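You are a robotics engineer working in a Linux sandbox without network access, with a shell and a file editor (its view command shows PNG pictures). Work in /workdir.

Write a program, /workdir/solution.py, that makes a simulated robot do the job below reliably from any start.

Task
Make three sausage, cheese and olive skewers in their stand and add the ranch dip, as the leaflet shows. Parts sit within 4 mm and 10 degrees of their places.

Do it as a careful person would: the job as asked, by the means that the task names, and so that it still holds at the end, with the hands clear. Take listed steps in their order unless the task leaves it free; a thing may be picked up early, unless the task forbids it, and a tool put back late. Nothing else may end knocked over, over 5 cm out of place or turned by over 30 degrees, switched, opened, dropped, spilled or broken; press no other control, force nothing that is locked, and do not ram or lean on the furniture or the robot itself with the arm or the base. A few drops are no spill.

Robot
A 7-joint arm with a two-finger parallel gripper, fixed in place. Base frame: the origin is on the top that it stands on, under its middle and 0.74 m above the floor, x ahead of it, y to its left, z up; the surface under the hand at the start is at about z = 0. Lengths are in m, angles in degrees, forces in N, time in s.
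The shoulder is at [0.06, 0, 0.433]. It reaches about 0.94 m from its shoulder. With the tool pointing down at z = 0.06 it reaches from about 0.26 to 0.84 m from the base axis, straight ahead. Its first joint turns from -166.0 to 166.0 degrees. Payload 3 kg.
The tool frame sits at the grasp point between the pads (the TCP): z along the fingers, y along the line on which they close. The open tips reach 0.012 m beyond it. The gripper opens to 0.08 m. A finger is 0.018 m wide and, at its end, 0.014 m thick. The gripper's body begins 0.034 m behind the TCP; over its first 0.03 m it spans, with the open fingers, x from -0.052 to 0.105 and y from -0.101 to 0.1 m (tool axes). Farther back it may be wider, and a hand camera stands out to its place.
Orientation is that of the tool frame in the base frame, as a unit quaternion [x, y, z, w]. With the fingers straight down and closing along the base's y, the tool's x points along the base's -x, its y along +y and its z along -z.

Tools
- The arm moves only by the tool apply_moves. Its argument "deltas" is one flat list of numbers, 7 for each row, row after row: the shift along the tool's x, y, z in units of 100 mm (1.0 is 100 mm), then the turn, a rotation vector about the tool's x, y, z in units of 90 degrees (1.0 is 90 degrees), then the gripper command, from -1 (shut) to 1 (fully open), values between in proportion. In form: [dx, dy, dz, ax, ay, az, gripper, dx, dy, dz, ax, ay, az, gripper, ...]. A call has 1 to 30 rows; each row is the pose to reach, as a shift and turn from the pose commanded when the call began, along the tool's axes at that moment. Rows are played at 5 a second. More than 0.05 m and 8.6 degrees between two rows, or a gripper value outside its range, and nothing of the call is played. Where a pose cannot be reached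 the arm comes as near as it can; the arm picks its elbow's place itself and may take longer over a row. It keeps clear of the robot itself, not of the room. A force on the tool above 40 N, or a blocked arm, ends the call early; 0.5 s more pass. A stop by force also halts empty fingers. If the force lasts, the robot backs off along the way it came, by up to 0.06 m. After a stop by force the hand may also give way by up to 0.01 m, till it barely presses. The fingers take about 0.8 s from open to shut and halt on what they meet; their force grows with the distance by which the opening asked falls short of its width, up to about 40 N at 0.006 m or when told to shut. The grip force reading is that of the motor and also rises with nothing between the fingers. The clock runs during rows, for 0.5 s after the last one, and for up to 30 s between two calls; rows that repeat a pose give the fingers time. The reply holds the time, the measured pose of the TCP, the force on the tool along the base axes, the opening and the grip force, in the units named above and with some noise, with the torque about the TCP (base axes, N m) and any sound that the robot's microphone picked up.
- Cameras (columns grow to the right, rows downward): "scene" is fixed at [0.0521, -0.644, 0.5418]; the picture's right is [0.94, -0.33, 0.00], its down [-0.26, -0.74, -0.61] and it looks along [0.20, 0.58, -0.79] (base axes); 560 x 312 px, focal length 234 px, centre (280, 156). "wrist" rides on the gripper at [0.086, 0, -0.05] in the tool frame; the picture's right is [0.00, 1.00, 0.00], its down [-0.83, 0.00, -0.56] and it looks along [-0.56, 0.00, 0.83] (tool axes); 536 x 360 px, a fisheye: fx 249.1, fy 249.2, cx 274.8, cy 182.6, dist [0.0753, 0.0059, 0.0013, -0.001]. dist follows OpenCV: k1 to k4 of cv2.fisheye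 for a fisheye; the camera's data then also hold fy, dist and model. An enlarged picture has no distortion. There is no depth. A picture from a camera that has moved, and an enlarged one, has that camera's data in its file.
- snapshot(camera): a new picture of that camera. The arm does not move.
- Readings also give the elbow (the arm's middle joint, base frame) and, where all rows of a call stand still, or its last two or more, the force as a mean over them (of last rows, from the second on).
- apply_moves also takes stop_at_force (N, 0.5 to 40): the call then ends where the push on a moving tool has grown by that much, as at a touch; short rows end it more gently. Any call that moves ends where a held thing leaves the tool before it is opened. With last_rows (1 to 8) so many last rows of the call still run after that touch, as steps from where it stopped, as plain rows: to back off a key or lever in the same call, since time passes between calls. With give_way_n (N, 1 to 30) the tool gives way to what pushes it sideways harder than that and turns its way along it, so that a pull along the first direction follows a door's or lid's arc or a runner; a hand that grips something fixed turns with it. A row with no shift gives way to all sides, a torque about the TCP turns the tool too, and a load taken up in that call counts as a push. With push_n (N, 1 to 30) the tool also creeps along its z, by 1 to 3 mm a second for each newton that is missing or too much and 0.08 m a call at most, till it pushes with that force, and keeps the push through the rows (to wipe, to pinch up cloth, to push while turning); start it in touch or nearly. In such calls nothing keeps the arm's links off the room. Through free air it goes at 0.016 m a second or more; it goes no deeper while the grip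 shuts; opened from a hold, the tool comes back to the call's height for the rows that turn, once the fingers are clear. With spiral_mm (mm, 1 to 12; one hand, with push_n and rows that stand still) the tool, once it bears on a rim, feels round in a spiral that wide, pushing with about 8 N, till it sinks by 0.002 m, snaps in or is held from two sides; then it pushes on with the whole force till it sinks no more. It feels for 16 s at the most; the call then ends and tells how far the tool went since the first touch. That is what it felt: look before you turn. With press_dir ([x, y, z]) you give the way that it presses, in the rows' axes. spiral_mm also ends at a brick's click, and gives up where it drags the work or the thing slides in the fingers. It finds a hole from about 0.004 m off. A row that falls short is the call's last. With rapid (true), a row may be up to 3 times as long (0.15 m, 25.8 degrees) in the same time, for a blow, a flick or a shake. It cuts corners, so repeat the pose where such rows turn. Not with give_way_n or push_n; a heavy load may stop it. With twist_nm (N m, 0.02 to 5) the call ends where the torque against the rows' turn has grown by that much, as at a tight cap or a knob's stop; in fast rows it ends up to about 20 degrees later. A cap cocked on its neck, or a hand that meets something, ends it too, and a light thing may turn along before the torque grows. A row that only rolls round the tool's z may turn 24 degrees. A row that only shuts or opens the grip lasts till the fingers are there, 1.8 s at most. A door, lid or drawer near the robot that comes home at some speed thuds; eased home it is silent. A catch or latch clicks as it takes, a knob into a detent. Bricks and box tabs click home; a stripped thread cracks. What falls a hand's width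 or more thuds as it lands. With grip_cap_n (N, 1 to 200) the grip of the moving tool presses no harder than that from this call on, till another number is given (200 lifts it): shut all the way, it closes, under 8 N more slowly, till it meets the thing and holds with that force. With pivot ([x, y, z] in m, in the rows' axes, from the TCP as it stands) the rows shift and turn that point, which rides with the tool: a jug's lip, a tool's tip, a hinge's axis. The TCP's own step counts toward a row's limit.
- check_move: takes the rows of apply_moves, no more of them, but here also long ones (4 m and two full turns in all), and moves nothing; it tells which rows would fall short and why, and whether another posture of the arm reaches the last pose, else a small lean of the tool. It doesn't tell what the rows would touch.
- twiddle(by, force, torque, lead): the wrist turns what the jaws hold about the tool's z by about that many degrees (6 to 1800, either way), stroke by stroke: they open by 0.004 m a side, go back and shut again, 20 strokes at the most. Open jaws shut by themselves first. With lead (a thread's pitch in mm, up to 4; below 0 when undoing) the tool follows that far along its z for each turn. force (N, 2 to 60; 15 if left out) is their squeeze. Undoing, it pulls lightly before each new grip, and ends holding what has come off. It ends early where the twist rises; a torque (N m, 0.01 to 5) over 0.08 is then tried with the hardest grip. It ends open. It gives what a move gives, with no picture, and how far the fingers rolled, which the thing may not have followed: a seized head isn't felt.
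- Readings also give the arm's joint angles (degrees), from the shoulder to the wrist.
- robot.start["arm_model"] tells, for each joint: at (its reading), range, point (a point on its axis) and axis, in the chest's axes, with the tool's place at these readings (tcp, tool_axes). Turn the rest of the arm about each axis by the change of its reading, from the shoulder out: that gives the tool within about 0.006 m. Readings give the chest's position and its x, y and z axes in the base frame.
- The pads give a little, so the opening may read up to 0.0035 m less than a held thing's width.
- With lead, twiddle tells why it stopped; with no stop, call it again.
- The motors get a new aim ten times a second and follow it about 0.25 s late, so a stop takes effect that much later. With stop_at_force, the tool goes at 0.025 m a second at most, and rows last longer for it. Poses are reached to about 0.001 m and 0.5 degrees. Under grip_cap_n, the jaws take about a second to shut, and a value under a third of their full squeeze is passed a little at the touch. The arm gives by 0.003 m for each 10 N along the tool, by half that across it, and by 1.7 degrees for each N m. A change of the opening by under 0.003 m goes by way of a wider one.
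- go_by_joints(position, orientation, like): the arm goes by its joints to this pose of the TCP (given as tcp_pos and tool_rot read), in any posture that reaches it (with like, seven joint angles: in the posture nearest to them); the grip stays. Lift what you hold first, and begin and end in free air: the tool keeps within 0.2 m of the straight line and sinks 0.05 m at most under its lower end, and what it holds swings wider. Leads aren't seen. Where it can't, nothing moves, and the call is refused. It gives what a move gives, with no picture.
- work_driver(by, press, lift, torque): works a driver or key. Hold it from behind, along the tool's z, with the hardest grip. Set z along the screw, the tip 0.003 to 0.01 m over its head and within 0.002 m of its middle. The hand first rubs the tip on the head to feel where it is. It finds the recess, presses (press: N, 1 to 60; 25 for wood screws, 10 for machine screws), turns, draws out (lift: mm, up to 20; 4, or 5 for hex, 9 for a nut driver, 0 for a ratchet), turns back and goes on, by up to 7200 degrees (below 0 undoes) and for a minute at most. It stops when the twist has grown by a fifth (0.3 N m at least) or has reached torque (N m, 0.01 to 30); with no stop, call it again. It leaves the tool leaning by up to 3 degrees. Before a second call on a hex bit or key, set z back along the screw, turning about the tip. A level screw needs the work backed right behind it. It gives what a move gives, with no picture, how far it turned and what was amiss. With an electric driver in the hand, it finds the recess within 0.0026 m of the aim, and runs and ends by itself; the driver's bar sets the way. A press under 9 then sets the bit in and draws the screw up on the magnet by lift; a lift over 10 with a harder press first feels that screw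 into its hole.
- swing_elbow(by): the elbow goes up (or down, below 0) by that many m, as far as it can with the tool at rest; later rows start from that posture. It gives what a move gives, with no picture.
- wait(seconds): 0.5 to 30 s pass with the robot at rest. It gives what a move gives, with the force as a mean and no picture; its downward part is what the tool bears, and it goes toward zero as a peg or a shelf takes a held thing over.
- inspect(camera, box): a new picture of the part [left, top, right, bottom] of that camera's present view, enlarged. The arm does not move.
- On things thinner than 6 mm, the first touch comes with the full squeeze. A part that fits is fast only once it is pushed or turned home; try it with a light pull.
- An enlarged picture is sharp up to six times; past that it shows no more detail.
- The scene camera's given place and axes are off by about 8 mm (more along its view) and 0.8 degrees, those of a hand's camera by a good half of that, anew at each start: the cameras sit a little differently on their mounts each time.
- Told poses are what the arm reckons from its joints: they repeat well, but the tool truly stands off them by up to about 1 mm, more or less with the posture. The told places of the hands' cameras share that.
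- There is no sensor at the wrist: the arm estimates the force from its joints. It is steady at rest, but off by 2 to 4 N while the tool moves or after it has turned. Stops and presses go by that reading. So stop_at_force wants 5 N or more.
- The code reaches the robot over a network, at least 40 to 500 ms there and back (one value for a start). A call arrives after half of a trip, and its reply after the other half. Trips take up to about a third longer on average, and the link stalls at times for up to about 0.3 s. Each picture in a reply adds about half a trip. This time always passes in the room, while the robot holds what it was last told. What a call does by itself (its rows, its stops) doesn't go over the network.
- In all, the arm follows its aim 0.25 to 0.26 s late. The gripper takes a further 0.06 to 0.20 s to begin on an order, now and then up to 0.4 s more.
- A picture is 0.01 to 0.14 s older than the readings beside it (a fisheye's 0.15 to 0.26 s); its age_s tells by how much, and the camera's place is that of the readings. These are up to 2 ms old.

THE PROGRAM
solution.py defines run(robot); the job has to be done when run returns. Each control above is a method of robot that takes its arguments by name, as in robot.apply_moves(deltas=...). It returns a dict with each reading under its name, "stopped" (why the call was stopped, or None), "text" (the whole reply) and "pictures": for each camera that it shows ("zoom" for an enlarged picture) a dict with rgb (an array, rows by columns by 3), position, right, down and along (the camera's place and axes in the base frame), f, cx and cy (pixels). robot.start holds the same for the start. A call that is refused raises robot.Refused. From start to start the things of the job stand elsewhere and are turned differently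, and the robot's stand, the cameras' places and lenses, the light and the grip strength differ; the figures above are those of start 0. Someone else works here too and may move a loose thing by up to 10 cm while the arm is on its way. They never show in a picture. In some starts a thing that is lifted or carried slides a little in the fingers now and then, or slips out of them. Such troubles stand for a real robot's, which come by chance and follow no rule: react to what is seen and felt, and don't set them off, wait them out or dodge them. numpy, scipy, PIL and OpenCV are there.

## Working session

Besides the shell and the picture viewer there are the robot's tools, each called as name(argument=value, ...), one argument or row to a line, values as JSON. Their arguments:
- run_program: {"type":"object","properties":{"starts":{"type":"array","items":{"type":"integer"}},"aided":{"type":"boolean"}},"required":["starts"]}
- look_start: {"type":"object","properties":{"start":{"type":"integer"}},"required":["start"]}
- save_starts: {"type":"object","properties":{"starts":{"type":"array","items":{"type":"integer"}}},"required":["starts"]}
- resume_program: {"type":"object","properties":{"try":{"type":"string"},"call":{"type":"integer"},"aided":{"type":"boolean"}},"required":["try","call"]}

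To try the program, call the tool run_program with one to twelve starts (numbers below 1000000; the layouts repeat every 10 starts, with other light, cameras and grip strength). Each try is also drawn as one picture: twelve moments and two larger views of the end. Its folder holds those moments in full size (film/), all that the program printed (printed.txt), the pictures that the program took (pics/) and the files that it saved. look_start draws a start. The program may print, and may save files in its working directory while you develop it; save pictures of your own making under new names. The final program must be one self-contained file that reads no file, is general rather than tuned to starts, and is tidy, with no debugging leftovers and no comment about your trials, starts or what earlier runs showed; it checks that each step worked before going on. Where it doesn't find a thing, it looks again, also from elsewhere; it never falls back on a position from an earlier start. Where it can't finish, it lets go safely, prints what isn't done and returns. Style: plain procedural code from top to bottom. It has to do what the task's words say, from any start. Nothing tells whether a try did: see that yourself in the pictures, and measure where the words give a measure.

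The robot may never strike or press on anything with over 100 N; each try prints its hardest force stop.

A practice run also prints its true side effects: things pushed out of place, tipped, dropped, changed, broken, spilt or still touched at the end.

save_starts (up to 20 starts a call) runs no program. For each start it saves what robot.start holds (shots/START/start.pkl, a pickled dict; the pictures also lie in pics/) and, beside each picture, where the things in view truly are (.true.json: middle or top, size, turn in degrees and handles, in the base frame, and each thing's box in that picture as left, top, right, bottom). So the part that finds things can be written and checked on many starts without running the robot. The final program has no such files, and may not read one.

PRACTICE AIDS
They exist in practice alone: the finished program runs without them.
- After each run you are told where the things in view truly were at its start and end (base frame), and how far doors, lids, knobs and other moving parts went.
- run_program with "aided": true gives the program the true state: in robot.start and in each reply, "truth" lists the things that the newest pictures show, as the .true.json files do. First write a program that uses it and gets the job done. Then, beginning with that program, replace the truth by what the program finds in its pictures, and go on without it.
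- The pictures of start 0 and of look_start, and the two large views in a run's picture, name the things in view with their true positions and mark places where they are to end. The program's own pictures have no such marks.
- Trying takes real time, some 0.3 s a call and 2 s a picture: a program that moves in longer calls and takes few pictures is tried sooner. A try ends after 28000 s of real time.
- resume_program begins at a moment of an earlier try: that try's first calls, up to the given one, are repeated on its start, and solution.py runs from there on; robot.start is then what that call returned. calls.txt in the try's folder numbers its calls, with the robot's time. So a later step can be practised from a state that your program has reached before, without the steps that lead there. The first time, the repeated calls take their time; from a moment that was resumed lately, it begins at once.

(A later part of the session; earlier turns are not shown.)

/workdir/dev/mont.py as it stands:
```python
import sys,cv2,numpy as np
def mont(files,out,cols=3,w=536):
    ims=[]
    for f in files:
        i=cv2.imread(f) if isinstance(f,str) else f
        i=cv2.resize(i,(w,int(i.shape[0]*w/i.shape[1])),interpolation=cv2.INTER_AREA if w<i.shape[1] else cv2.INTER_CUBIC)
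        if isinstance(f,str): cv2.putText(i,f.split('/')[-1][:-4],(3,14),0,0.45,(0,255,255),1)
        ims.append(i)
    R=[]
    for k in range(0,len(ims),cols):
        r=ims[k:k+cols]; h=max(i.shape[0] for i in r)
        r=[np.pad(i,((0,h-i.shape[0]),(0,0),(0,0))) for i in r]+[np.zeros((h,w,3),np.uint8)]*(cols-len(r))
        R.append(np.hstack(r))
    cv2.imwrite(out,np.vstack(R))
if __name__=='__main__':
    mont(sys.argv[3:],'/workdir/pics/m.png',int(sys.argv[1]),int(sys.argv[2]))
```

```bash
cd /workdir && cat src/e_look.py
```

```text
# ---------------------------------------------------------------- looking

def told_pose(shot):
    return np.array(shot["position"], float), np.column_stack([shot["right"], shot["down"], shot["along"]])


def picture(points=None):
    """A new view: the whole picture, or an enlargement round these points."""
    if points is None:
        shot = arm.robot.snapshot(camera="wrist")["pictures"]["wrist"]
    else:
        pixels, size = project(dict(arm.lens, tool=arm.pose), points), np.array(arm.lens["rgb"].shape[1::-1])
        half = np.clip(np.ptp(pixels, axis=0).max() / 2 + 4, 45, size.min() / 2)
        middle = np.clip((pixels.min(0) + pixels.max(0)) / 2, half, size - half)
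        box = [int(round(edge)) for edge in (*(middle - half), *(middle + half))]
        shot = arm.robot.inspect(camera="wrist", box=box)["pictures"]["zoom"]
    return dict(shot, tool=chain(told_pose(shot), undo(arm.told_mount)), gap=arm.gap)


def look_at(point, distance, yaw=None, tilt=15):
    """Bring the point before the camera, as near to the wished distance, yaw against the azimuth and tilt as may be."""
    yaw = to_polar(arm.aim)[3] if yaw is None else yaw
    points, choices = obstacles(), []
    for turned in np.arange(-90, 181, 15):
        for tilted in (-15, 0, 10, 20, 30, 40):
            for far in (1, 1.25, 1.5):
                axes = tool_axes(heading(point - SHOULDER) + turned, tilted)
                pose = point - axes @ carry(arm.mount, UP * distance * far), axes
                choices.append((abs(turned - yaw) / 40 + abs(tilted - tilt) / 25 + 3 * (far - 1), pose))
    for _, pose in sorted(choices, key=lambda choice: choice[0]):
        if reach_margin(pose) > 0.01 and gaps(pose, max(arm.gap, arm.opening), points, arm.load is not None)[:-1].min() > 0.025 and travel(pose):
            return
    raise Trouble("there is no place to look from")


def new_thing(kind, pose, base=None):
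    thing = SimpleNamespace(kind=kind, pose=pose, base=base, place=None, failures=0, misses=0, views=[])
    world.things.append(thing)
    return thing


def forget(thing):
    world.things = [other for other in world.things if other is not thing]


def loose(kind):
    return [thing for thing in world.things if thing.kind == kind and thing.place is None and thing is not arm.load]


def placed(kind, place):
    return next((thing for thing in world.things if thing.kind == kind and thing.place == place), None)


def free_places(kind):
    return [place for place in ((RECESS,) if kind == "pot" else SOCKETS) if not placed(kind, place)]


def seat(kind, place):
    """The pose of a thing that is in its place."""
    foot = {"pick": -SOCKET_DEPTH, "pot": -RECESS_DEPTH, "sausage": 0.0, "cheese": SIZE["sausage"][2],
            "olive": SIZE["sausage"][2] + SIZE["cheese"][2]}[kind]
    return chain(world.stand.pose, upright((place, 0, foot + (SIZE["stand"][2] + SIZE[kind][2]) / 2)))


def move_block(block, pose):
    for thing in world.things:
        if thing.base is block:
            thing.pose = chain(pose, chain(undo(block.pose), thing.pose))
    block.pose = pose


def sweep(azimuths):
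    views = []
    for azimuth in azimuths:
        start, end = to_polar(arm.aim), np.array([azimuth, 0.39, 0.33, 0, 26, 0])
        raised = np.r_[start[:2], max(start[2], end[2]), start[3:]]
        go(*[from_polar(start + (raised - start) * share) for share in np.linspace(0, 1, 4)],
           *[from_polar(raised + (end - raised) * share) for share in np.linspace(0, 1, 20)], step=0.04)
        views.append(picture())
    return views


def spot_all(views, blocks):
    """Map the room and list the likely places of these blocks and the other things; tells whether there are enough."""
    world.table_colour = table_colour(views)
    for view in views:
        view.pop("tones", None)
    map_room(views)
    world.things, enough = [], True
    for kind in blocks:
        found = spot_block(kind, views, (0, 0), 0.8)
        good = found is not None and found[1] > 0.3
        setattr(world, kind, new_thing(kind, found[0]) if good else None)
        enough &= good
    for x in REST_HOLES if world.rest else ():
        new_thing("pick", chain(world.rest.pose, upright((x, 0, (SIZE["rest"][2] + SIZE["pick"][2]) / 2 - REST_DEPTH))), world.rest)
    for kind in FOOD + ("pot",):
        found = [place for place, score in spot_round(kind, views, (0, 0), 0.85) if score > 0.5 and wall_distance(place, "low") > 0]
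        for place in found[:5]:
            new_thing(kind, upright(place))
        enough &= len(found) >= (1 if kind == "pot" else 3)
    return enough


def survey():
    """Look over the table on both sides of the hand, and farther round while things are missing."""
    middle = np.clip(to_polar(arm.aim)[0], -50, 50)
    side = 1 if middle < 0 else -1
    views = sweep(middle + side * np.arange(-75, 76, 25))
    if not spot_all(views, ("stand", "rest")):
        views += sweep(side * np.arange(side * middle + 100, 131, 25))
        spot_all(views, ("stand", "rest"))
    if world.stand is None:
        raise Trouble("the stand was not found")
    world.azimuths, world.missed = sorted(to_polar(view["tool"])[0] for view in views), world.stand.pose[0]
    return views


def calibrate():
    """Find the camera's true place on the hand from views of the stand all round; tells whether they agree."""
    box, sightings, first = corners("stand", upright((0, 0, 0))), [], world.stand.pose

    def poses_of(change):
        return (chain(arm.told_mount, (change[:3], turn(change[3:6]))),
                (first[0] + change[6:9], turn(change[9:]) @ first[1]))

    def misses(change):
        mount, stand = poses_of(change)
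        seen = [(project(view, carry(stand, box), chain(view["tool"], mount)) - pixels).ravel() / view["f"] / 0.002 for view, pixels in sightings]
        return np.concatenate(seen + [change / (0.005, 0.005, 0.005, 0.6, 0.6, 0.6, 0.1, 0.1, 0.0005, 0.1, 0.1, 30)])

    for yaw, tilt, distance in ((0, 25, 0.26), (-90, 10, 0.24), (-45, 35, 0.22), (45, 0, 0.32), (100, 25, 0.22), (180, 10, 0.25)):
        look_at(world.stand.pose[0], distance, yaw, tilt)
        view = picture(corners("stand", world.stand.pose, 0.012))
        pose, _ = fit(SHAPES["stand"], world.stand.pose, [view], (0.006, 0.006, 0.004), (0, 0, 2))
        pose, support = fit(SHAPES["stand"], pose, [view], 0.0015, (0.6, 0.6, 0.5), rounds=16)
        if support < 0.4:
            return False
        sightings.append(({key: view[key] for key in ("tool", "f", "cx", "cy")}, project(view, carry(pose, box))))
        answer = least_squares(misses, np.zeros(12), x_scale="jac")
        arm.mount, stand = poses_of(answer.x)
        move_block(world.stand, upright(np.r_[stand[0][:2], first[0][2]], heading(stand[1][:, 0])))
    return np.sqrt(np.mean(answer.fun ** 2)) < 1.5


def hide_food(view):
    """Leave out of the view what the load and the food in its place cover."""
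    for thing in world.things:
        if thing.kind != "pick" and (thing.place is not None or thing is arm.load):
            pose = chain(view["tool"], arm.held) if thing is arm.load else thing.pose
            blank_out(free_pixels(view), project(view, corners(thing.kind, pose, 0.002)))
    return view


def measure_block(block):
    """Measure the stand or the rest from where the hand is; tells whether it is still about where it was."""
    view = hide_food(picture(corners(block.kind, block.pose, 0.006)))
    pose, support = fit(SHAPES[block.kind], block.pose, [view], (0.003, 0.003, 0.001), (0, 0, 1.5), rounds=14)
    if support > 0.33:
        move_block(block, pose)
    return support > 0.33


def find_block(block):
    """Look for the stand or the rest round its last place, from several sides if need be."""
    for yaw, distance in ((None, 0.28), (-60, 0.33), (60, 0.33)):
        look_at(block.pose[0], distance, yaw, 25)
        found = spot_block(block.kind, [picture()], block.pose[0], 0.28)
        if found and found[1] > 0.3:
            yaw = wrap(heading(found[0][1][:, 0]), heading(block.pose[1][:, 0]), 180 if block is world.rest else 360)
            move_block(block, upright(found[0][0], yaw))
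            if measure_block(block):
                return
    raise Trouble(f"the {block.kind} was not found")


def add_spotted(view, centre, half):
    """Take in the food and the pot that the view shows round the centre; gives the things that it shows."""
    view, shown = hide_food(view), []
    for kind in FOOD + ("pot",):
        for place, score in spot_round(kind, [view], centre, half):
            known = [thing for thing in loose(kind) if apart(thing.pose[0], place) < 0.019 and score > 0.35]
            if known:
                known[0].pose = np.r_[place[:2], known[0].pose[0][2]], known[0].pose[1]
                shown.append(known[0])
            elif score > 0.5 and wall_distance(place, "low") > 0 and free_places(kind):
                shown.append(new_thing(kind, upright(place)))
    return shown


def floor_height(point):
    for block in (world.stand, world.rest):
        if block and (abs(carry(undo(block.pose), point)) < np.array(SIZE[block.kind]) / 2)[:2].all():
            return SIZE[block.kind][2]
    return PLATE_HEIGHT if wall_distance(point, "flat") < 0 else 0.0


def standing(pose):
    return abs(pose[1][2, 2]) > 0.7


def turn_doubts(kind, pose, doubt):
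    """How a thing on a level floor may be turned about its own axes."""
    if standing(pose):
        return 0, 0, doubt if kind == "cheese" else 0
    return doubt, min(doubt, 7) if kind == "olive" else 0, 0


def has_hole(pose, normal, view):
    """Whether the view shows the hole on that face of a cheese cube."""
    face = pose[0] + normal * SIZE["cheese"][2] / 2, turn_onto(UP, normal)
    return fit(SHAPES["hole"], face, [view], 0.0003, rounds=6)[1] > 0.4


def lying_cheese(pose):
    """The pose of a cube whose top has no hole, from a look at one of its sides."""
    sides = [level(heading(pose[1][:, 1]) + more) for more in range(0, 360, 90)]
    look_at(pose[0], 0.17, wrap(heading(sides[0]) - heading(pose[0] - SHOULDER), to_polar(arm.aim)[3], 90), -15)
    view = picture(corners("cheese", pose, 0.004))
    side = max(sides, key=lambda normal: normal @ (camera_pose(view)[0] - pose[0]))
    pose, _ = fit(SHAPES["cheese"], pose, [view], 0.001, (0, 0, 1))
    return pose[0], turn(UP * (heading(side) + (0 if has_hole(pose, side, view) else 90))) @ turn([0, 90, 0])


def measure_piece(thing):
    """Measure a piece of food or the pot, standing or on its side; tells whether it is there."""
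    kind, view = thing.kind, picture(corners(thing.kind, thing.pose, 0.008))
    spot, camera = np.r_[thing.pose[0][:2], 0.038 if kind == "pot" else 0.015], camera_pose(view)[0]
    stances = [(turn(UP * yaw), SIZE[kind][2]) for yaw in ((0, 22, 45, 67) if kind == "cheese" else (0,))]
    if kind in ("sausage", "olive"):
        stances += [(turn(UP * yaw) @ turn([0, 90, 0]), SIZE[kind][0]) for yaw in range(0, 180, 30)]
    fits = []
    for axes, height in stances:
        share = (floor_height(spot) + height / 2 - spot[2]) / (camera[2] - spot[2])
        pose = (np.r_[spot[:2], height / 2 + floor_height(spot)] if kind == "pot" else spot + share * (camera - spot)), axes
        fits.append(fit(SHAPES[kind], pose, [view], (0.004, 0.004, 0.003), turn_doubts(kind, pose, 15)))
    pose = max(fits, key=lambda found: found[1])[0]
    pose, support = fit(SHAPES[kind], pose, [view], 0.001, turn_doubts(kind, pose, 2))
    if support > 0.4:
        thing.pose, thing.views = pose, [view]
        if kind == "cheese" and not has_hole(pose, UP, view):
            thing.pose = lying_cheese(pose)
    return support > 0.4


def fit_pick(pose, views):
    """Fit the upper part of a pick that stands in a hole, and may lean in it."""
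    pose, _ = fit(SHAPES["tip"], pose, views, (0.0004, 0.0004, 0.001), (2.2, 2.2, 0), UP * -0.042, rounds=16)
    return fit(SHAPES["tip"], pose, views, (0.0003, 0.0003, 0.0006), (0.3, 0.3, 0), UP * -0.042)


def pick_picture(pose):
    return picture(carry(pose, box_corners((-0.008, -0.008, 0.008), (0.008, 0.008, 0.056))))


def measure_held(slides=(-0.006, 0, 0.006, 0.013, 0.02)):
    """Measure how the load sits in the fingers; a pick is also tried slid down by these lengths."""
    kind, pose = arm.load.kind, chain(arm.pose, arm.held)
    if kind == "pick":
        shape, views = SHAPES["ends"], [picture(carry(pose, UP * np.c_[[z - 0.012, z + 0.012]])) for z in (-0.056, 0.0485)]
        close = (0.0005, 0.0005, 0.0005), (0.7, 1, 0)
        others = [(shifted(arm.held, -slide * arm.held[1][:, 2]), (0.0005, 0.0005, 0.003), (0.7, 4, 0)) for slide in slides]
    else:
        shape, views = SHAPES[kind], [picture(corners(kind, pose, 0.005))]
        spin = 1 if kind == "cheese" else 0
        close = (0.001, 0.0007, 0.001), (1, 2, 3 * spin)
        others = [(arm.held, (0.004, 0.001, 0.004), (4, 12, 15 * spin))]
    fits = [fit(shape, start, views, shift, tilt, carry(undo(start), UP * 0.003), True, 14) for start, shift, tilt in [(arm.held, *close)] + others]
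    pose, support = max(fits, key=lambda found: found[1] + 0.04 * (found is fits[0]))
    if support < 0.25:
        raise Trouble(f"the {kind} could not be made out in the fingers")
    arm.held = fit(shape, pose, views, *close, carry(undo(pose), UP * 0.003), True)[0]


def search(kind):
    """Look round where a thing of this kind was last known, then over the whole table."""
    for yaw in (-45, 60):
        look_at(world.missed, 0.3, yaw, 25)
        add_spotted(picture(), world.missed, 0.3)
        if loose(kind):
            return
    for view in sweep(world.azimuths):
        add_spotted(view, camera_pose(view)[0], 0.4)
    if not loose(kind):
        raise Trouble(f"no further {kind} was found")


def find_piece(kind):
    """The next loose thing of this kind, measured from close by."""
    for _ in range(8):
        if not loose(kind):
            search(kind)
        thing = min(loose(kind), key=lambda t: t.failures + apart(t.pose[0], arm.pose[0]))
        tries = max(thing.failures, 0)
        thing.failures = tries + 1
        look_at(thing.pose[0], 0.18, (0, 90, -60)[tries % 3], 10)
        if not any(shown is thing for shown in add_spotted(picture(), thing.pose[0], 0.16)):
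            world.missed = thing.pose[0]
            forget(thing)
        elif measure_piece(thing):
            return thing
    raise Trouble(f"no {kind} could be made out")


def find_pick():
    """The next pick in the rest, measured from close by."""
    for attempt in range(8):
        if not loose("pick"):
            break
        thing = min(loose("pick"), key=lambda t: t.failures - apart(t.pose[0], SHOULDER))
        look_at(thing.pose[0] + UP * 0.02, 0.17, (0, 90, -60)[max(thing.failures, 0) % 3], 5)
        thing.failures += 1
        if measure_block(world.rest):
            thing.views = [pick_picture(thing.pose)]
            pose, support = fit_pick(thing.pose, thing.views)
            if support > 0.25:
                thing.pose = pose
                return thing
        find_block(world.rest)
    raise Trouble("no pick was found")
```

```bash
cd /workdir && cat src/f_task.py
```

```text
# ---------------------------------------------------------------- taking and placing

def placings(kind, held):
    """Ways to put a thing so held in a free place, as (cost, place, tool pose); food may be let go above its seat."""
    points, opening = obstacles(), SIZE[kind][0] + 0.01
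    tip = seat("pick", 0)[0][2] + SIZE["pick"][2] / 2
    most = tip - 0.004 - seat(kind, 0)[0][2] - SIZE[kind][2] / 2 if kind in FOOD else 0.0
    for place in free_places(kind):
        found = []
        for yaw in range(0, 360, 90 if kind == "cheese" else 15):
            for flip in (0, 180) if kind in FOOD else (0,):
                pose = chain(chain(seat(kind, place), (np.zeros(3), turn(UP * yaw) @ turn([flip, 0, 0]))), undo(held))
                if pose[1][2, 2] > 0:
                    continue
                low, drop = -0.001, most
                while drop - low > 0.001:
                    middle = max((low + drop) / 2, 0)
                    low, drop = (low, middle) if gaps(shifted(pose, UP * middle), opening, points).min() > 0.003 else (middle, drop)
                cost = strain([shifted(pose, UP * (drop + rise)) for rise in (0, 0.025, 0.05)], opening, points)
                if cost < np.inf:
                    found.append((cost + drop / 0.02, place, shifted(pose, UP * drop)))
        yield from islice((way for way in sorted(found, key=lambda way: way[0]) if natural(way[2]) is not None), 6)


def grasp_pose(thing, yaw, tilt, shy):
    """The tool's pose for a grasp; shy keeps the finger tips that much higher."""
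    axes, (width, _, height) = tool_axes(yaw, tilt), SIZE[thing.kind]
    if thing.kind == "pick" and standing(thing.pose):
        shaft, hole = carry(thing.pose, UP * np.c_[[height / 2 - 0.022 + shy, (REST_DEPTH - height) / 2]])
        return shaft + ((hole - shaft) @ axes[:, 1]) * axes[:, 1] - 0.003 * axes[:, 2], axes
    reach = carry((np.zeros(3), axes), box_corners(*finger_boxes(0)[0]))[:, 2].min()
    if standing(thing.pose):
        tips, aside = (0.027 if thing.kind == "pot" else 0.005) - height / 2, 0.0
    else:
        tips, aside = 0.003 - width / 2, -0.003
    centre = thing.pose[0] + aside * level(yaw) - 0.005 * axes[:, 2]
    return np.r_[centre[:2], thing.pose[0][2] + tips + shy - reach], axes


def opening_for(thing, yaw):
    across = (carry(thing.pose, SKINS[thing.kind]) @ level(yaw + 90))
    return np.ptp(across) + (0.02 if thing.kind == "pick" else 0.012)


def grasps(thing):
    """Ways to grasp the thing as (yaw, tilt, shy), best first, counting how well it can then be put in its place."""
    kind, points, ways, ahead = thing.kind, obstacles(thing), [], {}
    if standing(thing.pose):
        own, turns, tilts = heading(thing.pose[1][:, 0]), range(0, 360, 15), (0, 10, -10, 20, -20, 30, 40)
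    else:
        own, turns, tilts = heading(thing.pose[1][:, 2]), (0, 180, -15, 15, 165, 195), (-26, -22, -17, -10)
    for turned in turns:
        askew = abs(wrap(turned, period=90)) if kind == "cheese" or not standing(thing.pose) else 0
        for tilt in tilts:
            for shy in (0, 0.004):
                way = own + turned, tilt, shy
                pose = grasp_pose(thing, *way)
                cost = strain([backed(pose, back) for back in (0, 0.025, 0.05)], opening_for(thing, way[0]), points)
                if cost < np.inf:
                    ways.append((cost + 400 * shy + (4 + askew / 30 if askew else 0), way))
                    if cost < 1:
                        break
    ranked = []
    for cost, way in islice((found for found in sorted(ways) if natural(grasp_pose(thing, *found[1])) is not None), 40):
        key = way[1:] + (round(way[0] - own) % 90 if kind == "cheese" else 0,)
        if key not in ahead and standing(thing.pose):
            held = chain(undo(grasp_pose(thing, *way)), upright(thing.pose[0], own))
            ahead[key] = next(placings(kind, held), (np.inf,))[0]
        ranked.append((cost + ahead.get(key, way[1] / 3), way))
    return [way for cost, way in sorted(ranked) if cost < np.inf]


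def take(thing):
    """Grasp a thing that has just been measured, and lift it."""
    kind = thing.kind
    for way in grasps(thing):
        arm.opening = min(opening_for(thing, way[0]), 0.08)
        if travel(backed(grasp_pose(thing, *way), 0.05), [grasp_pose(thing, *way)]):
            break
    else:
        raise Trouble(f"there is no room to grasp the {kind}")
    views = thing.views + [pick_picture(thing.pose) if kind == "pick" else picture(corners(kind, thing.pose, 0.004))]
    if kind == "pick":
        pose, _ = fit_pick(thing.pose, views)
    else:
        pose, _ = fit(SHAPES[kind], thing.pose, views, (0.001, 0.001, 0.002), turn_doubts(kind, thing.pose, 2))
    pose, support = fit(SHAPES["tip" if kind == "pick" else kind], pose, views[1:], (0.0005, 0.0005, 0))
    thing.views = []
    if support < 0.25:
        raise Trouble(f"the {kind} is not where it was")
    thing.pose = pose
    grasp = grasp_pose(thing, *way)
    if glide([backed(grasp, 0.03), grasp], 0.004, stop_at_force=TOUCH_FORCE + 1) and np.linalg.norm(arm.pose[0] - grasp[0]) > 0.003:
        go(backed(grasp, 0.05))
        raise Trouble(f"the hand met something on its way down to the {kind}")
    width, arm.squeeze = arm.opening, FULL_GRIP if kind == "pick" else GENTLE_GRIP
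    grip(0)
    if not 0.4 * SIZE[kind][0] < arm.gap < 1.5 * SIZE[kind][0]:
        grip(width)
        go(backed(grasp, 0.05))
        raise Trouble(f"the fingers missed the {kind}")
    position, axes = chain(undo(arm.pose), thing.pose)
    if kind != "cheese":
        sideways = unit(np.cross(axes[:, 2], np.cross([0, 1, 0], axes[:, 2])))
        axes = np.column_stack([np.cross(sideways, axes[:, 2]), sideways, axes[:, 2]])
    if kind != "cheese" or abs(wrap(way[0] - heading(thing.pose[1][:, 1]), period=90)) < 8:
        nearest = np.argmax(abs(axes[1]))
        axes = turn_onto(axes[:, nearest] * np.sign(axes[1, nearest]), np.array([0.0, 1.0, 0.0])) @ axes
    arm.load, arm.held, thing.base = thing, (position * (1, 0, 1), axes), None
    if kind == "pick":
        go(shifted(arm.aim, UP * 0.045), step=0.008)
    else:
        go(backed(shifted(grasp, UP * 0.003), 0.04), step=0.012)
    measure_held()


def aligned(position):
    """The tool's pose, turned the least, that holds the load upright at this position; cheese is square with the stand."""
    axes = arm.aim[1] @ arm.held[1]
    fix = turn_onto(axes[:, 2] * np.sign(axes[2, 2]), UP)
    if arm.load.kind == "cheese":
        fix = turn(UP * wrap(heading(world.stand.pose[1][:, 0]) - heading(fix @ axes[:, 0]), period=90)) @ fix
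    return position - fix @ arm.aim[1] @ arm.held[0], fix @ arm.aim[1]


def lower_end():
    """The middle of the load's lower end, in the tool's frame."""
    side = np.sign((arm.aim[1] @ arm.held[1])[2, 2])
    return carry(arm.held, -side * UP * SIZE[arm.load.kind][2] / 2)


def carry_over():
    """Carry the load over a free place; gives that place and the height above the seat at which to let go."""
    kind = arm.load.kind
    for _, place, pose in placings(kind, arm.held):
        middle = chain(pose, arm.held)[0]
        top = seat("pick", place)[0][2] + SIZE["pick"][2] / 2 + 0.035 if kind in FOOD else SIZE["stand"][2] + 0.025
        if travel(shifted(pose, UP * (top + SIZE[kind][2] / 2 - middle[2])), [pose]):
            if not measure_block(world.stand):
                find_block(world.stand)
                raise Trouble("the stand is not where it was")
            return place, middle[2] - seat(kind, place)[0][2]
    raise Trouble(f"there is no room to put the {kind} in its place")


def measure_opening(name, place):
    """Measure a socket or the recess closely and shift the stand to it."""
    mouth = chain(world.stand.pose, upright((place, 0, SIZE["stand"][2] / 2)))
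    pose, support = fit(SHAPES[name], mouth, [hide_food(picture(carry(mouth, 1.2 * SHAPES[name][:, :3])))], (0.001, 0.001, 0))
    if support < 0.25:
        find_block(world.stand)
        raise Trouble(f"the {name} is not where it was")
    move_block(world.stand, shifted(world.stand.pose, pose[0] - mouth[0]))


def load_height(place):
    return chain(arm.pose, arm.held)[0][2] - seat(arm.load.kind, place)[0][2]


def let_go(opening):
    thing, arm.load = arm.load, None
    thing.pose = chain(arm.pose, arm.held)
    grip(opening)
    return thing


def insert_pick():
    """Lower the pick into a socket; a touch on the stand tells how far the pick stands out of the fingers."""
    place, _ = carry_over()
    measure_opening("socket", place)
    measure_held()
    for _ in range(3):
        settle(shifted(aligned(seat("pick", place)[0]), UP * (SOCKET_DEPTH + 0.005)), lower_end())
        if not feel(shifted(arm.aim, UP * -(load_height(place) + 0.002)), 0.0015) or load_height(place) < 0.004:
            break
        longer = load_height(place) - SOCKET_DEPTH
        if abs(longer) < 0.002:
            play([arm.aim] * 10, push_n=8, spiral_mm=4, press_dir=[float(v) for v in -UP @ arm.aim[1]])
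            arm.aim = arm.pose
            if load_height(place) < SOCKET_DEPTH - 0.003:
                feel(shifted(arm.aim, UP * -(load_height(place) + 0.002)))
            break
        arm.held = shifted(arm.held, -longer * arm.held[1][:, 2])
        go(shifted(arm.aim, UP * 0.025), step=0.008)
        measure_held(slides=[0])
    if load_height(place) > 0.004:
        raise Trouble("the pick did not go into the socket")
    return place


def thread():
    kind, tries = arm.load.kind, arm.load.misses
    place, drop = carry_over()
    pick, home = placed("pick", place), aligned(seat(kind, place)[0])
    tip, views = carry(pick.pose, UP * SIZE["pick"][2] / 2), []
    for side in (-0.03, 0.03):
        if travel((tip - home[1] @ (0.012, side, 0.058), home[1])):
            views.append(pick_picture(seat("pick", place)))
    pose, support = fit_pick(seat("pick", place), views or [pick_picture(seat("pick", place))])
    if support < 0.25:
        find_block(world.stand)
        raise Trouble("the pick could not be made out")
    pick.pose, tip = pose, carry(pose, UP * SIZE["pick"][2] / 2)
    go(shifted(aligned(tip), UP * (SIZE[kind][2] / 2 + 0.015)))
    measure_held()
    aside = (0, 0, 0.0015, -0.0015)[tries % 4] * level(heading(arm.aim[1][:, 1]) - 90)
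    settle(aligned(tip + aside + UP * (SIZE[kind][2] / 2 + 0.004)), lower_end())
    before, home = arm.aim, aligned(seat(kind, place)[0] + UP * drop)
    if feel(shifted(before, UP * -0.015), 0.0015):
        arm.load.misses += 1
        go(shifted(before, UP * 0.02), step=0.008)
        raise Trouble(f"the {kind} did not go onto the pick")
    glide([shifted(home, UP * min(0.008, arm.aim[0][2] - home[0][2])), home], 0.003, stop_at_force=TOUCH_FORCE)
    return place


def lower_pot():
    place, _ = carry_over()
    measure_opening("recess", place)
    measure_held()
    home = aligned(seat("pot", place)[0])
    settle(shifted(home, UP * (RECESS_DEPTH + 0.003)), lower_end())
    feel(shifted(arm.aim, UP * -(load_height(place) + 0.0005)))
    if load_height(place) > 0.004:
        raise Trouble("the pot did not go into the recess")
    return place


def is_seated(kind, place):
    """Look whether a thing of this kind is in this place, from a second side if need be; gives its pose or None."""
    pose = seat(kind, place)
    for again in (False, True):
        if again:
            look_at(pose[0], 0.17, wrap(to_polar(arm.aim)[3] + 70, 45), 5)
            if not measure_block(world.stand):
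                find_block(world.stand)
            pose = seat(kind, place)
        if kind == "pick":
            found, support = fit_pick(pose, [pick_picture(pose)])
        else:
            found, support = fit(SHAPES[kind], pose, [picture(corners(kind, pose, 0.004))], (0.0015, 0.0015, 0.001), (1, 1, 6 * (kind == "cheese")))
        if support > 0.28:
            return found
    return None


def deliver():
    """Put the load in a free place, let go, draw back and see that it is there."""
    kind = arm.load.kind
    place = insert_pick() if kind == "pick" else lower_pot() if kind == "pot" else thread()
    thing = let_go(arm.gap + 0.01)
    thing.pose = seat(kind, place)
    go(shifted(arm.aim, UP * 0.06), step=0.012)
    pose = is_seated(kind, place)
    if pose is None:
        thing.failures = -1
        raise Trouble(f"the {kind} is not in its place")
    thing.pose, thing.base, thing.place = pose, world.stand, place


def set_down():
    """Stand the load on a free spot of the table or of the empty rest, as upright as there is room for."""
    kind, points, ways = arm.load.kind, obstacles(), []
    azimuth, opening = to_polar(arm.aim)[0], arm.gap + 0.012
    spots = [SHOULDER * (1, 1, 0) + radius * level(azimuth + more) for more in range(-40, 41, 10) for radius in (0.26, 0.32, 0.38, 0.44, 0.5)]
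    spots = [spot for spot in spots if min(wall_distance(spot, name) for name in world.maps) > 0.04
             and np.hypot(*(points - spot)[:, :2].T).min() > SIZE[kind][0] / 2 + 0.025]
    spots = sorted(spots, key=lambda spot: apart(spot, arm.pose[0]))[:10]
    if world.rest and kind in FOOD:
        spots += [carry(world.rest.pose, (x, 0, SIZE["rest"][2] / 2)) for x in (-0.02, 0.02)]
    under = np.vstack([carry(arm.held, SHAPES[kind][:, :3])] + [box_corners(*box) for box in finger_boxes(arm.gap)[:2]])
    for tilt in range(-20, 61, 5):
        lean = 90 - abs(90 - angle_between(tool_axes(0, tilt) @ arm.held[1][:, 2], UP))
        for spot in spots if lean < 40 else ():
            for yaw in range(-90, 181, 30):
                axes = tool_axes(heading(spot - SHOULDER) + yaw, tilt)
                pose = spot - (axes @ arm.held[0]) * (1, 1, 0) - UP * (under @ axes[2]).min(), axes
                cost = strain([shifted(pose, UP * rise) for rise in (0.001, 0.04)], opening, points)
                ways.append((cost + lean / 3 + apart(spot, arm.pose[0]), pose))
    for cost, pose in sorted(ways, key=lambda way: way[0])[:15]:
        if cost < np.inf and travel(shifted(pose, UP * 0.04), [pose]):
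            go(shifted(pose, UP * 0.008), step=0.008)
            feel(shifted(pose, UP * -0.0005), 0.0015)
            let_go(opening).failures = -1
            go(shifted(backed(arm.aim, 0.02), UP * 0.01), shifted(backed(arm.aim, 0.02), UP * 0.05), step=0.008)
            return
    raise Trouble(f"there is no room to put the {kind} down")


# ---------------------------------------------------------------- the job

def begin(robot):
    arm.robot, arm.load, arm.opening, arm.squeeze, arm.slack = robot, None, 0.08, GENTLE_GRIP, 0.005
    read_model(robot.start)
    note(robot.wait(seconds=0.5))
    arm.aim, arm.lens = arm.pose, robot.snapshot(camera="wrist")["pictures"]["wrist"]
    arm.mount = arm.told_mount = chain(undo(arm.pose), told_pose(arm.lens))
    world.random, world.things = np.random.default_rng(0), []


def prepare():
    """Survey the table, calibrate the camera and list the things."""
    views = survey()
    for attempt in range(3):
        if calibrate():
            break
        find_block(world.stand)
    else:
        raise Trouble("the camera could not be calibrated on the stand")
    arm.slack = 0.0012
    spot_all(views, ("rest",))
    world.things.append(world.stand)


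def rise():
    """Draw the hand straight up from between the things."""
    if arm.pose[0][2] < 0.14:
        glide([shifted(arm.aim, UP * 0.04)], 0.008, stop_at_force=15)


def add_one(kind):
    """Get one more thing of this kind into its place, trying again after what goes wrong."""
    for attempt in range(12):
        try:
            if attempt:
                rise()
            straighten(15 if attempt else 25)
            if arm.load is None:
                thing = find_pick() if kind == "pick" else find_piece(kind)
                take(thing)
                if kind in FOOD and not standing(thing.pose):
                    set_down()
                    continue
            deliver()
            return
        except (Trouble, arm.robot.Refused) as why:
            print(f"Trying again: {why}.")
    raise Trouble(f"a {kind} could not be put in its place")


def withdraw():
    """Put down what is still held and take the hand well clear."""
    for _ in range(3):
        try:
            rise()
            straighten(25)
            if arm.load:
                set_down()
            go(shifted(arm.aim, UP * max(0.25 - arm.aim[0][2], 0)))
            return
        except (Trouble, arm.robot.Refused) as why:
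            print(f"Trying again: {why}.")


def run(robot):
    begin(robot)
    try:
        prepare()
        for kind in ORDER:
            while free_places(kind):
                add_one(kind)
    except (Trouble, robot.Refused) as why:
        print(f"Stopped: {why}.")
    withdraw()
    missing = [f"{len(free_places(kind))} {kind}" for kind in ORDER if free_places(kind)]
    print("Not in place: " + ", ".join(missing) + "." if missing else "The three skewers and the dip are in the stand.")
```

```bash
cd /workdir && cat dev/hooks.py dev/ov.py dev/lg.sh dev/build.py dev/ed.py && ls runs
```

```text
# ======== development hooks (not part of the final program)
import time as _time, pickle as _pickle, os as _os, traceback as _tb
_H = SimpleNamespace(n=0, truth={}, fits=[], t0=_time.process_time(), clock=0, last=None, joints=None, pic=0)
_NAMES = {'tip': 'steel pick', 'sausage': 'sausage slice', 'cheese': 'cheese cube', 'olive': 'green olive', 'pot': 'ranch pot', 'stand': 'skewer stand', 'rest': 'pick rest', 'pick': 'steel pick', 'ends': 'steel pick'}


def _log(*a):
    with open('log.txt', 'a') as f: _print(f'[{_H.n} {_H.clock:.0f}s]', *a, file=f)


import builtins as _b
_print = _b.print


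def print(*a):
    _log('PRINT', *a); _print(_H.n, *a)


class _Robot:
    def __init__(self, robot):
        self.r = robot; self.Refused = robot.Refused; self.start = robot.start if 'arm_model' in robot.start else _pickle.load(open('/workdir/shots/0/start.pkl', 'rb'))

    def __getattr__(self, name):
        def call(**kw):
            _H.n += 1
            try:
                r = getattr(self.r, name)(**kw)
            except Exception as e:
                _log('REFUSED', name, str(e)[:200]); raise
            _H.clock = r.get('clock', _H.clock)
            if 'joint angles' in r: _H.joints = r['joint angles']
            for p in (r.get('pictures') or {}).values():
                p['call'] = _H.n; p['pic'] = _H.pic; _H.pic += 1; p['truth'] = r.get('truth')
            if name == 'go_by_joints': _log('  BY JOINTS', np.round(kw['like']), r['joint angles'], np.round(kw['position'], 3))
            if r.get('stopped'): _log('  stop:', r['stopped'][:70], r.get('tcp_pos'), 'F', r.get('force'), 'gap', r.get('finger_gap'))
            if name == 'check_move' and 'fall short' in r['text']: _log('  check:', r['text'][:160].replace('\n', ' '), _H.joints)
            for l in r.get('text', '').split('\n'):
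                if l.lower().startswith(('sound', 'heard')): _log('  ', l)
            return r
        return call


_fit0 = fit


def fit(shape, pose, views, shift, tilt=(0, 0, 0), pivot=(0, 0, 0), in_hand=False, rounds=12):
    out = _fit0(shape, pose, views, shift, tilt, pivot, in_hand, rounds)
    kind = [k for k, v in SHAPES.items() if v is shape]
    kind = kind[0] if kind else '?'
    caller = _tb.extract_stack()[-2].name
    if caller not in ('spot_block',):
        _H.fits.append(dict(kind=kind, pose=pose, out=out, shift=shift, tilt=tilt, pivot=pivot, in_hand=in_hand, rounds=rounds, mount=arm.mount, slack=arm.slack, caller=caller,
                            views=[{k: v[k] for k in v if k not in ('rgb', 'edges', 'free', 'tones')} for v in views]))
        w = chain(views[-1]['tool'], out[0]) if in_hand else out[0]
        e = ''
        T = [t for t in views[-1].get('truth') or [] if t['name'] == _NAMES.get(kind)]
        if T:
            t = min(T, key=lambda t: np.linalg.norm(w[0] - t['centre']))
            e = f"err {np.round((w[0] - t['centre']) * 1000, 1)} true yaw {t['yaw']} tilt {t['tilt']}"
        if not (caller == 'measure_held' and rounds == 14) and caller not in ('<listcomp>', '<genexpr>', 'calibrate') and not (caller == 'measure_piece' and np.size(shift) == 3) and not (caller == 'fit_pick' and rounds == 16):
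            _log(f"fit#{len(_H.fits) - 1} {caller} {kind}{' hand' if in_hand else ''} s={out[1]:.2f} at {np.round(out[0][0], 4)} d={np.linalg.norm(out[0][0] - pose[0]) * 1000:.1f} yaw {heading(w[1][:, 0]):.0f} tilt {angle_between(w[1][:, 2], UP):.1f}", e)
    return out


def _wrap(name, after=None):
    f = globals()[name]

    def g(*a, **k):
        out = f(*a, **k)
        if after: after(out, *a)
        return out
    globals()[name] = g


_P = lambda pose: np.round(to_polar(pose), 3).tolist()
_wrap('calibrate', lambda out: _log('calibrated', out, np.round((arm.mount[0] - arm.told_mount[0]) * 1000, 1), np.round(turn_vector(arm.told_mount, arm.mount), 2)))
_wrap('grasps', lambda out, t: _log('GRASPS', t.kind, np.round(t.pose[0], 3), len(out), np.round(out[:2], 3).tolist()))
_wrap('carry_over', lambda out: _log('OVER', np.round(out, 4), _P(arm.pose), _H.joints))
_wrap('settle', lambda out, pose, point: _log('settle miss', np.round((carry(arm.pose, point) - carry(pose, point)) * 1000, 1)))
_wrap('take', lambda out, t: _log('TOOK', t.kind, _P(arm.pose), _H.joints, arm.gap))
_wrap('let_go', lambda out, o: _log('LET GO', out.kind, np.round(out.pose[0], 4), 'tcp z', round(arm.pose[0][2], 4)))
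_wrap('prepare', lambda out: _log('things', [(t.kind, *np.round(t.pose[0][:2], 3).tolist()) for t in world.things]))
_run0 = run


def run(robot):
    try:
        _run0(_Robot(robot))
    finally:
        _log('cpu', round(_time.process_time() - _H.t0), 'joints', _H.joints)
        _pickle.dump(dict(fits=_H.fits, maps={k: v.astype(np.float16) for k, v in getattr(world, 'maps', {}).items()}, mount=arm.mount, told=arm.told_mount), open('fits.pkl', 'wb'))
"""overlay: python3 dev/ov.py RUN cols width fit# ...  (-> pics/m.png)"""
import sys,pickle,glob,cv2,numpy as np
sys.path.insert(0,'/workdir/dev')
from mont import mont
exec(''.join(open(f).read()+'\n' for f in sorted(glob.glob('/workdir/src/*.py'))))
world.random=np.random.default_rng(0)
def loadrun(run):
    d=glob.glob(f'/workdir/runs/{run}')[0]; return d,pickle.load(open(d+'/fits.pkl','rb'))
import json,functools
@functools.cache
def index(d): return [(f[:-4]+'png',json.load(open(f))) for f in sorted(glob.glob(d+'/pics/*.json')) if not f.endswith('true.json') and 'scene' not in f and '/000_' not in f]
def picfile(d,v):
    c=[(k,f) for k,(f,j) in enumerate(index(d)) if np.allclose(j['position'],v['position'],atol=1e-5) and abs(j['f']-v['f'])<1e-3 and abs(j['cx']-v['cx'])+abs(j['cy']-v['cy'])<1e-3]
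    return min(c,key=lambda t:abs(t[0]-v.get('pic',0)))[1]
def getviews(d,F):
    arm.mount,arm.slack=F['mount'],F['slack']; V=[]
    for v in F['views']:
        f=picfile(d,v); V.append(dict(v,rgb=cv2.imread(f)[...,::-1].copy()))
    return V
def draw(v,shape,pose,in_hand=False,label='',im=None,col=(0,255,0)):
    if im is None: im=v['rgb'][...,::-1].copy()
    cam=arm.mount if in_hand else camera_pose(v)
    pts,_,_=outline(shape,pose,v,cam)
    for p in project(v,carry(pose,pts),cam): cv2.circle(im,tuple((p*16).astype(int)),14,col,-1,cv2.LINE_AA,4)
    cv2.putText(im,label,(3,18),0,0.6,(0,255,255),2); return im
if __name__=='__main__':
    d,P=loadrun(sys.argv[1]); out=[]
    for k in sys.argv[4:]:
        F=P['fits'][int(k)]
        for v in getviews(d,F): out.append(draw(v,SHAPES[F['kind']],F['out'][0],F['in_hand'],f"#{k} c{v['call']} {F['out'][1]:.2f}"))
    mont(out,'/workdir/pics/m.png',int(sys.argv[2]),int(sys.argv[3]))
#!/bin/bash
# lg.sh RUN from to [width]
awk -v a=$2 -v b=$3 '{n=substr($1,2)+0; if ((n>=a&&n<=b)) print}' /workdir/runs/$1/log.txt | sed 's/the force on the tool changed by as much as was aske*d*/force/; s/stopped in //; s/measure_/m_/; s/  */ /g' | cut -c1-${4:-150}
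import sys,glob
s=''.join(open(f).read().rstrip('\n')+'\n\n\n' for f in sorted(glob.glob('/workdir/src/*.py'))).rstrip('\n')+'\n'
if 'final' not in sys.argv: s+=open('/workdir/dev/hooks.py').read()
open('/workdir/solution.py','w').write(s); compile(s,'solution.py','exec'); print(len(s.split('\n')),'lines')
def sub(p,*pairs):
    p='/workdir/'+p; s=open(p).read()
    for a,b in pairs:
        assert s.count(a)==1,(p,a,s.count(a))
        s=s.replace(a,b)
    open(p,'w').write(s)
def block(p,start,end,new):
    p='/workdir/'+p; s=open(p).read(); i=s.index(start); j=s.index(end,i) if end else len(s)
    open(p,'w').write(s[:i]+new+s[j:])
002_start1
003_start0
004_start8
005_start8
006_start8
007_start8
008_start0
008_start1
008_start12
008_start13
008_start15
008_start17
008_start18
008_start4
008_start6
008_start9
009_start2
010_start2
011_start2
012_start20
012_start21
012_start22
012_start23
012_start24
013_start0
014_start0
015_start21
015_start23
015_start24
015_start25
015_start26
015_start27
015_start28
015_start29
```

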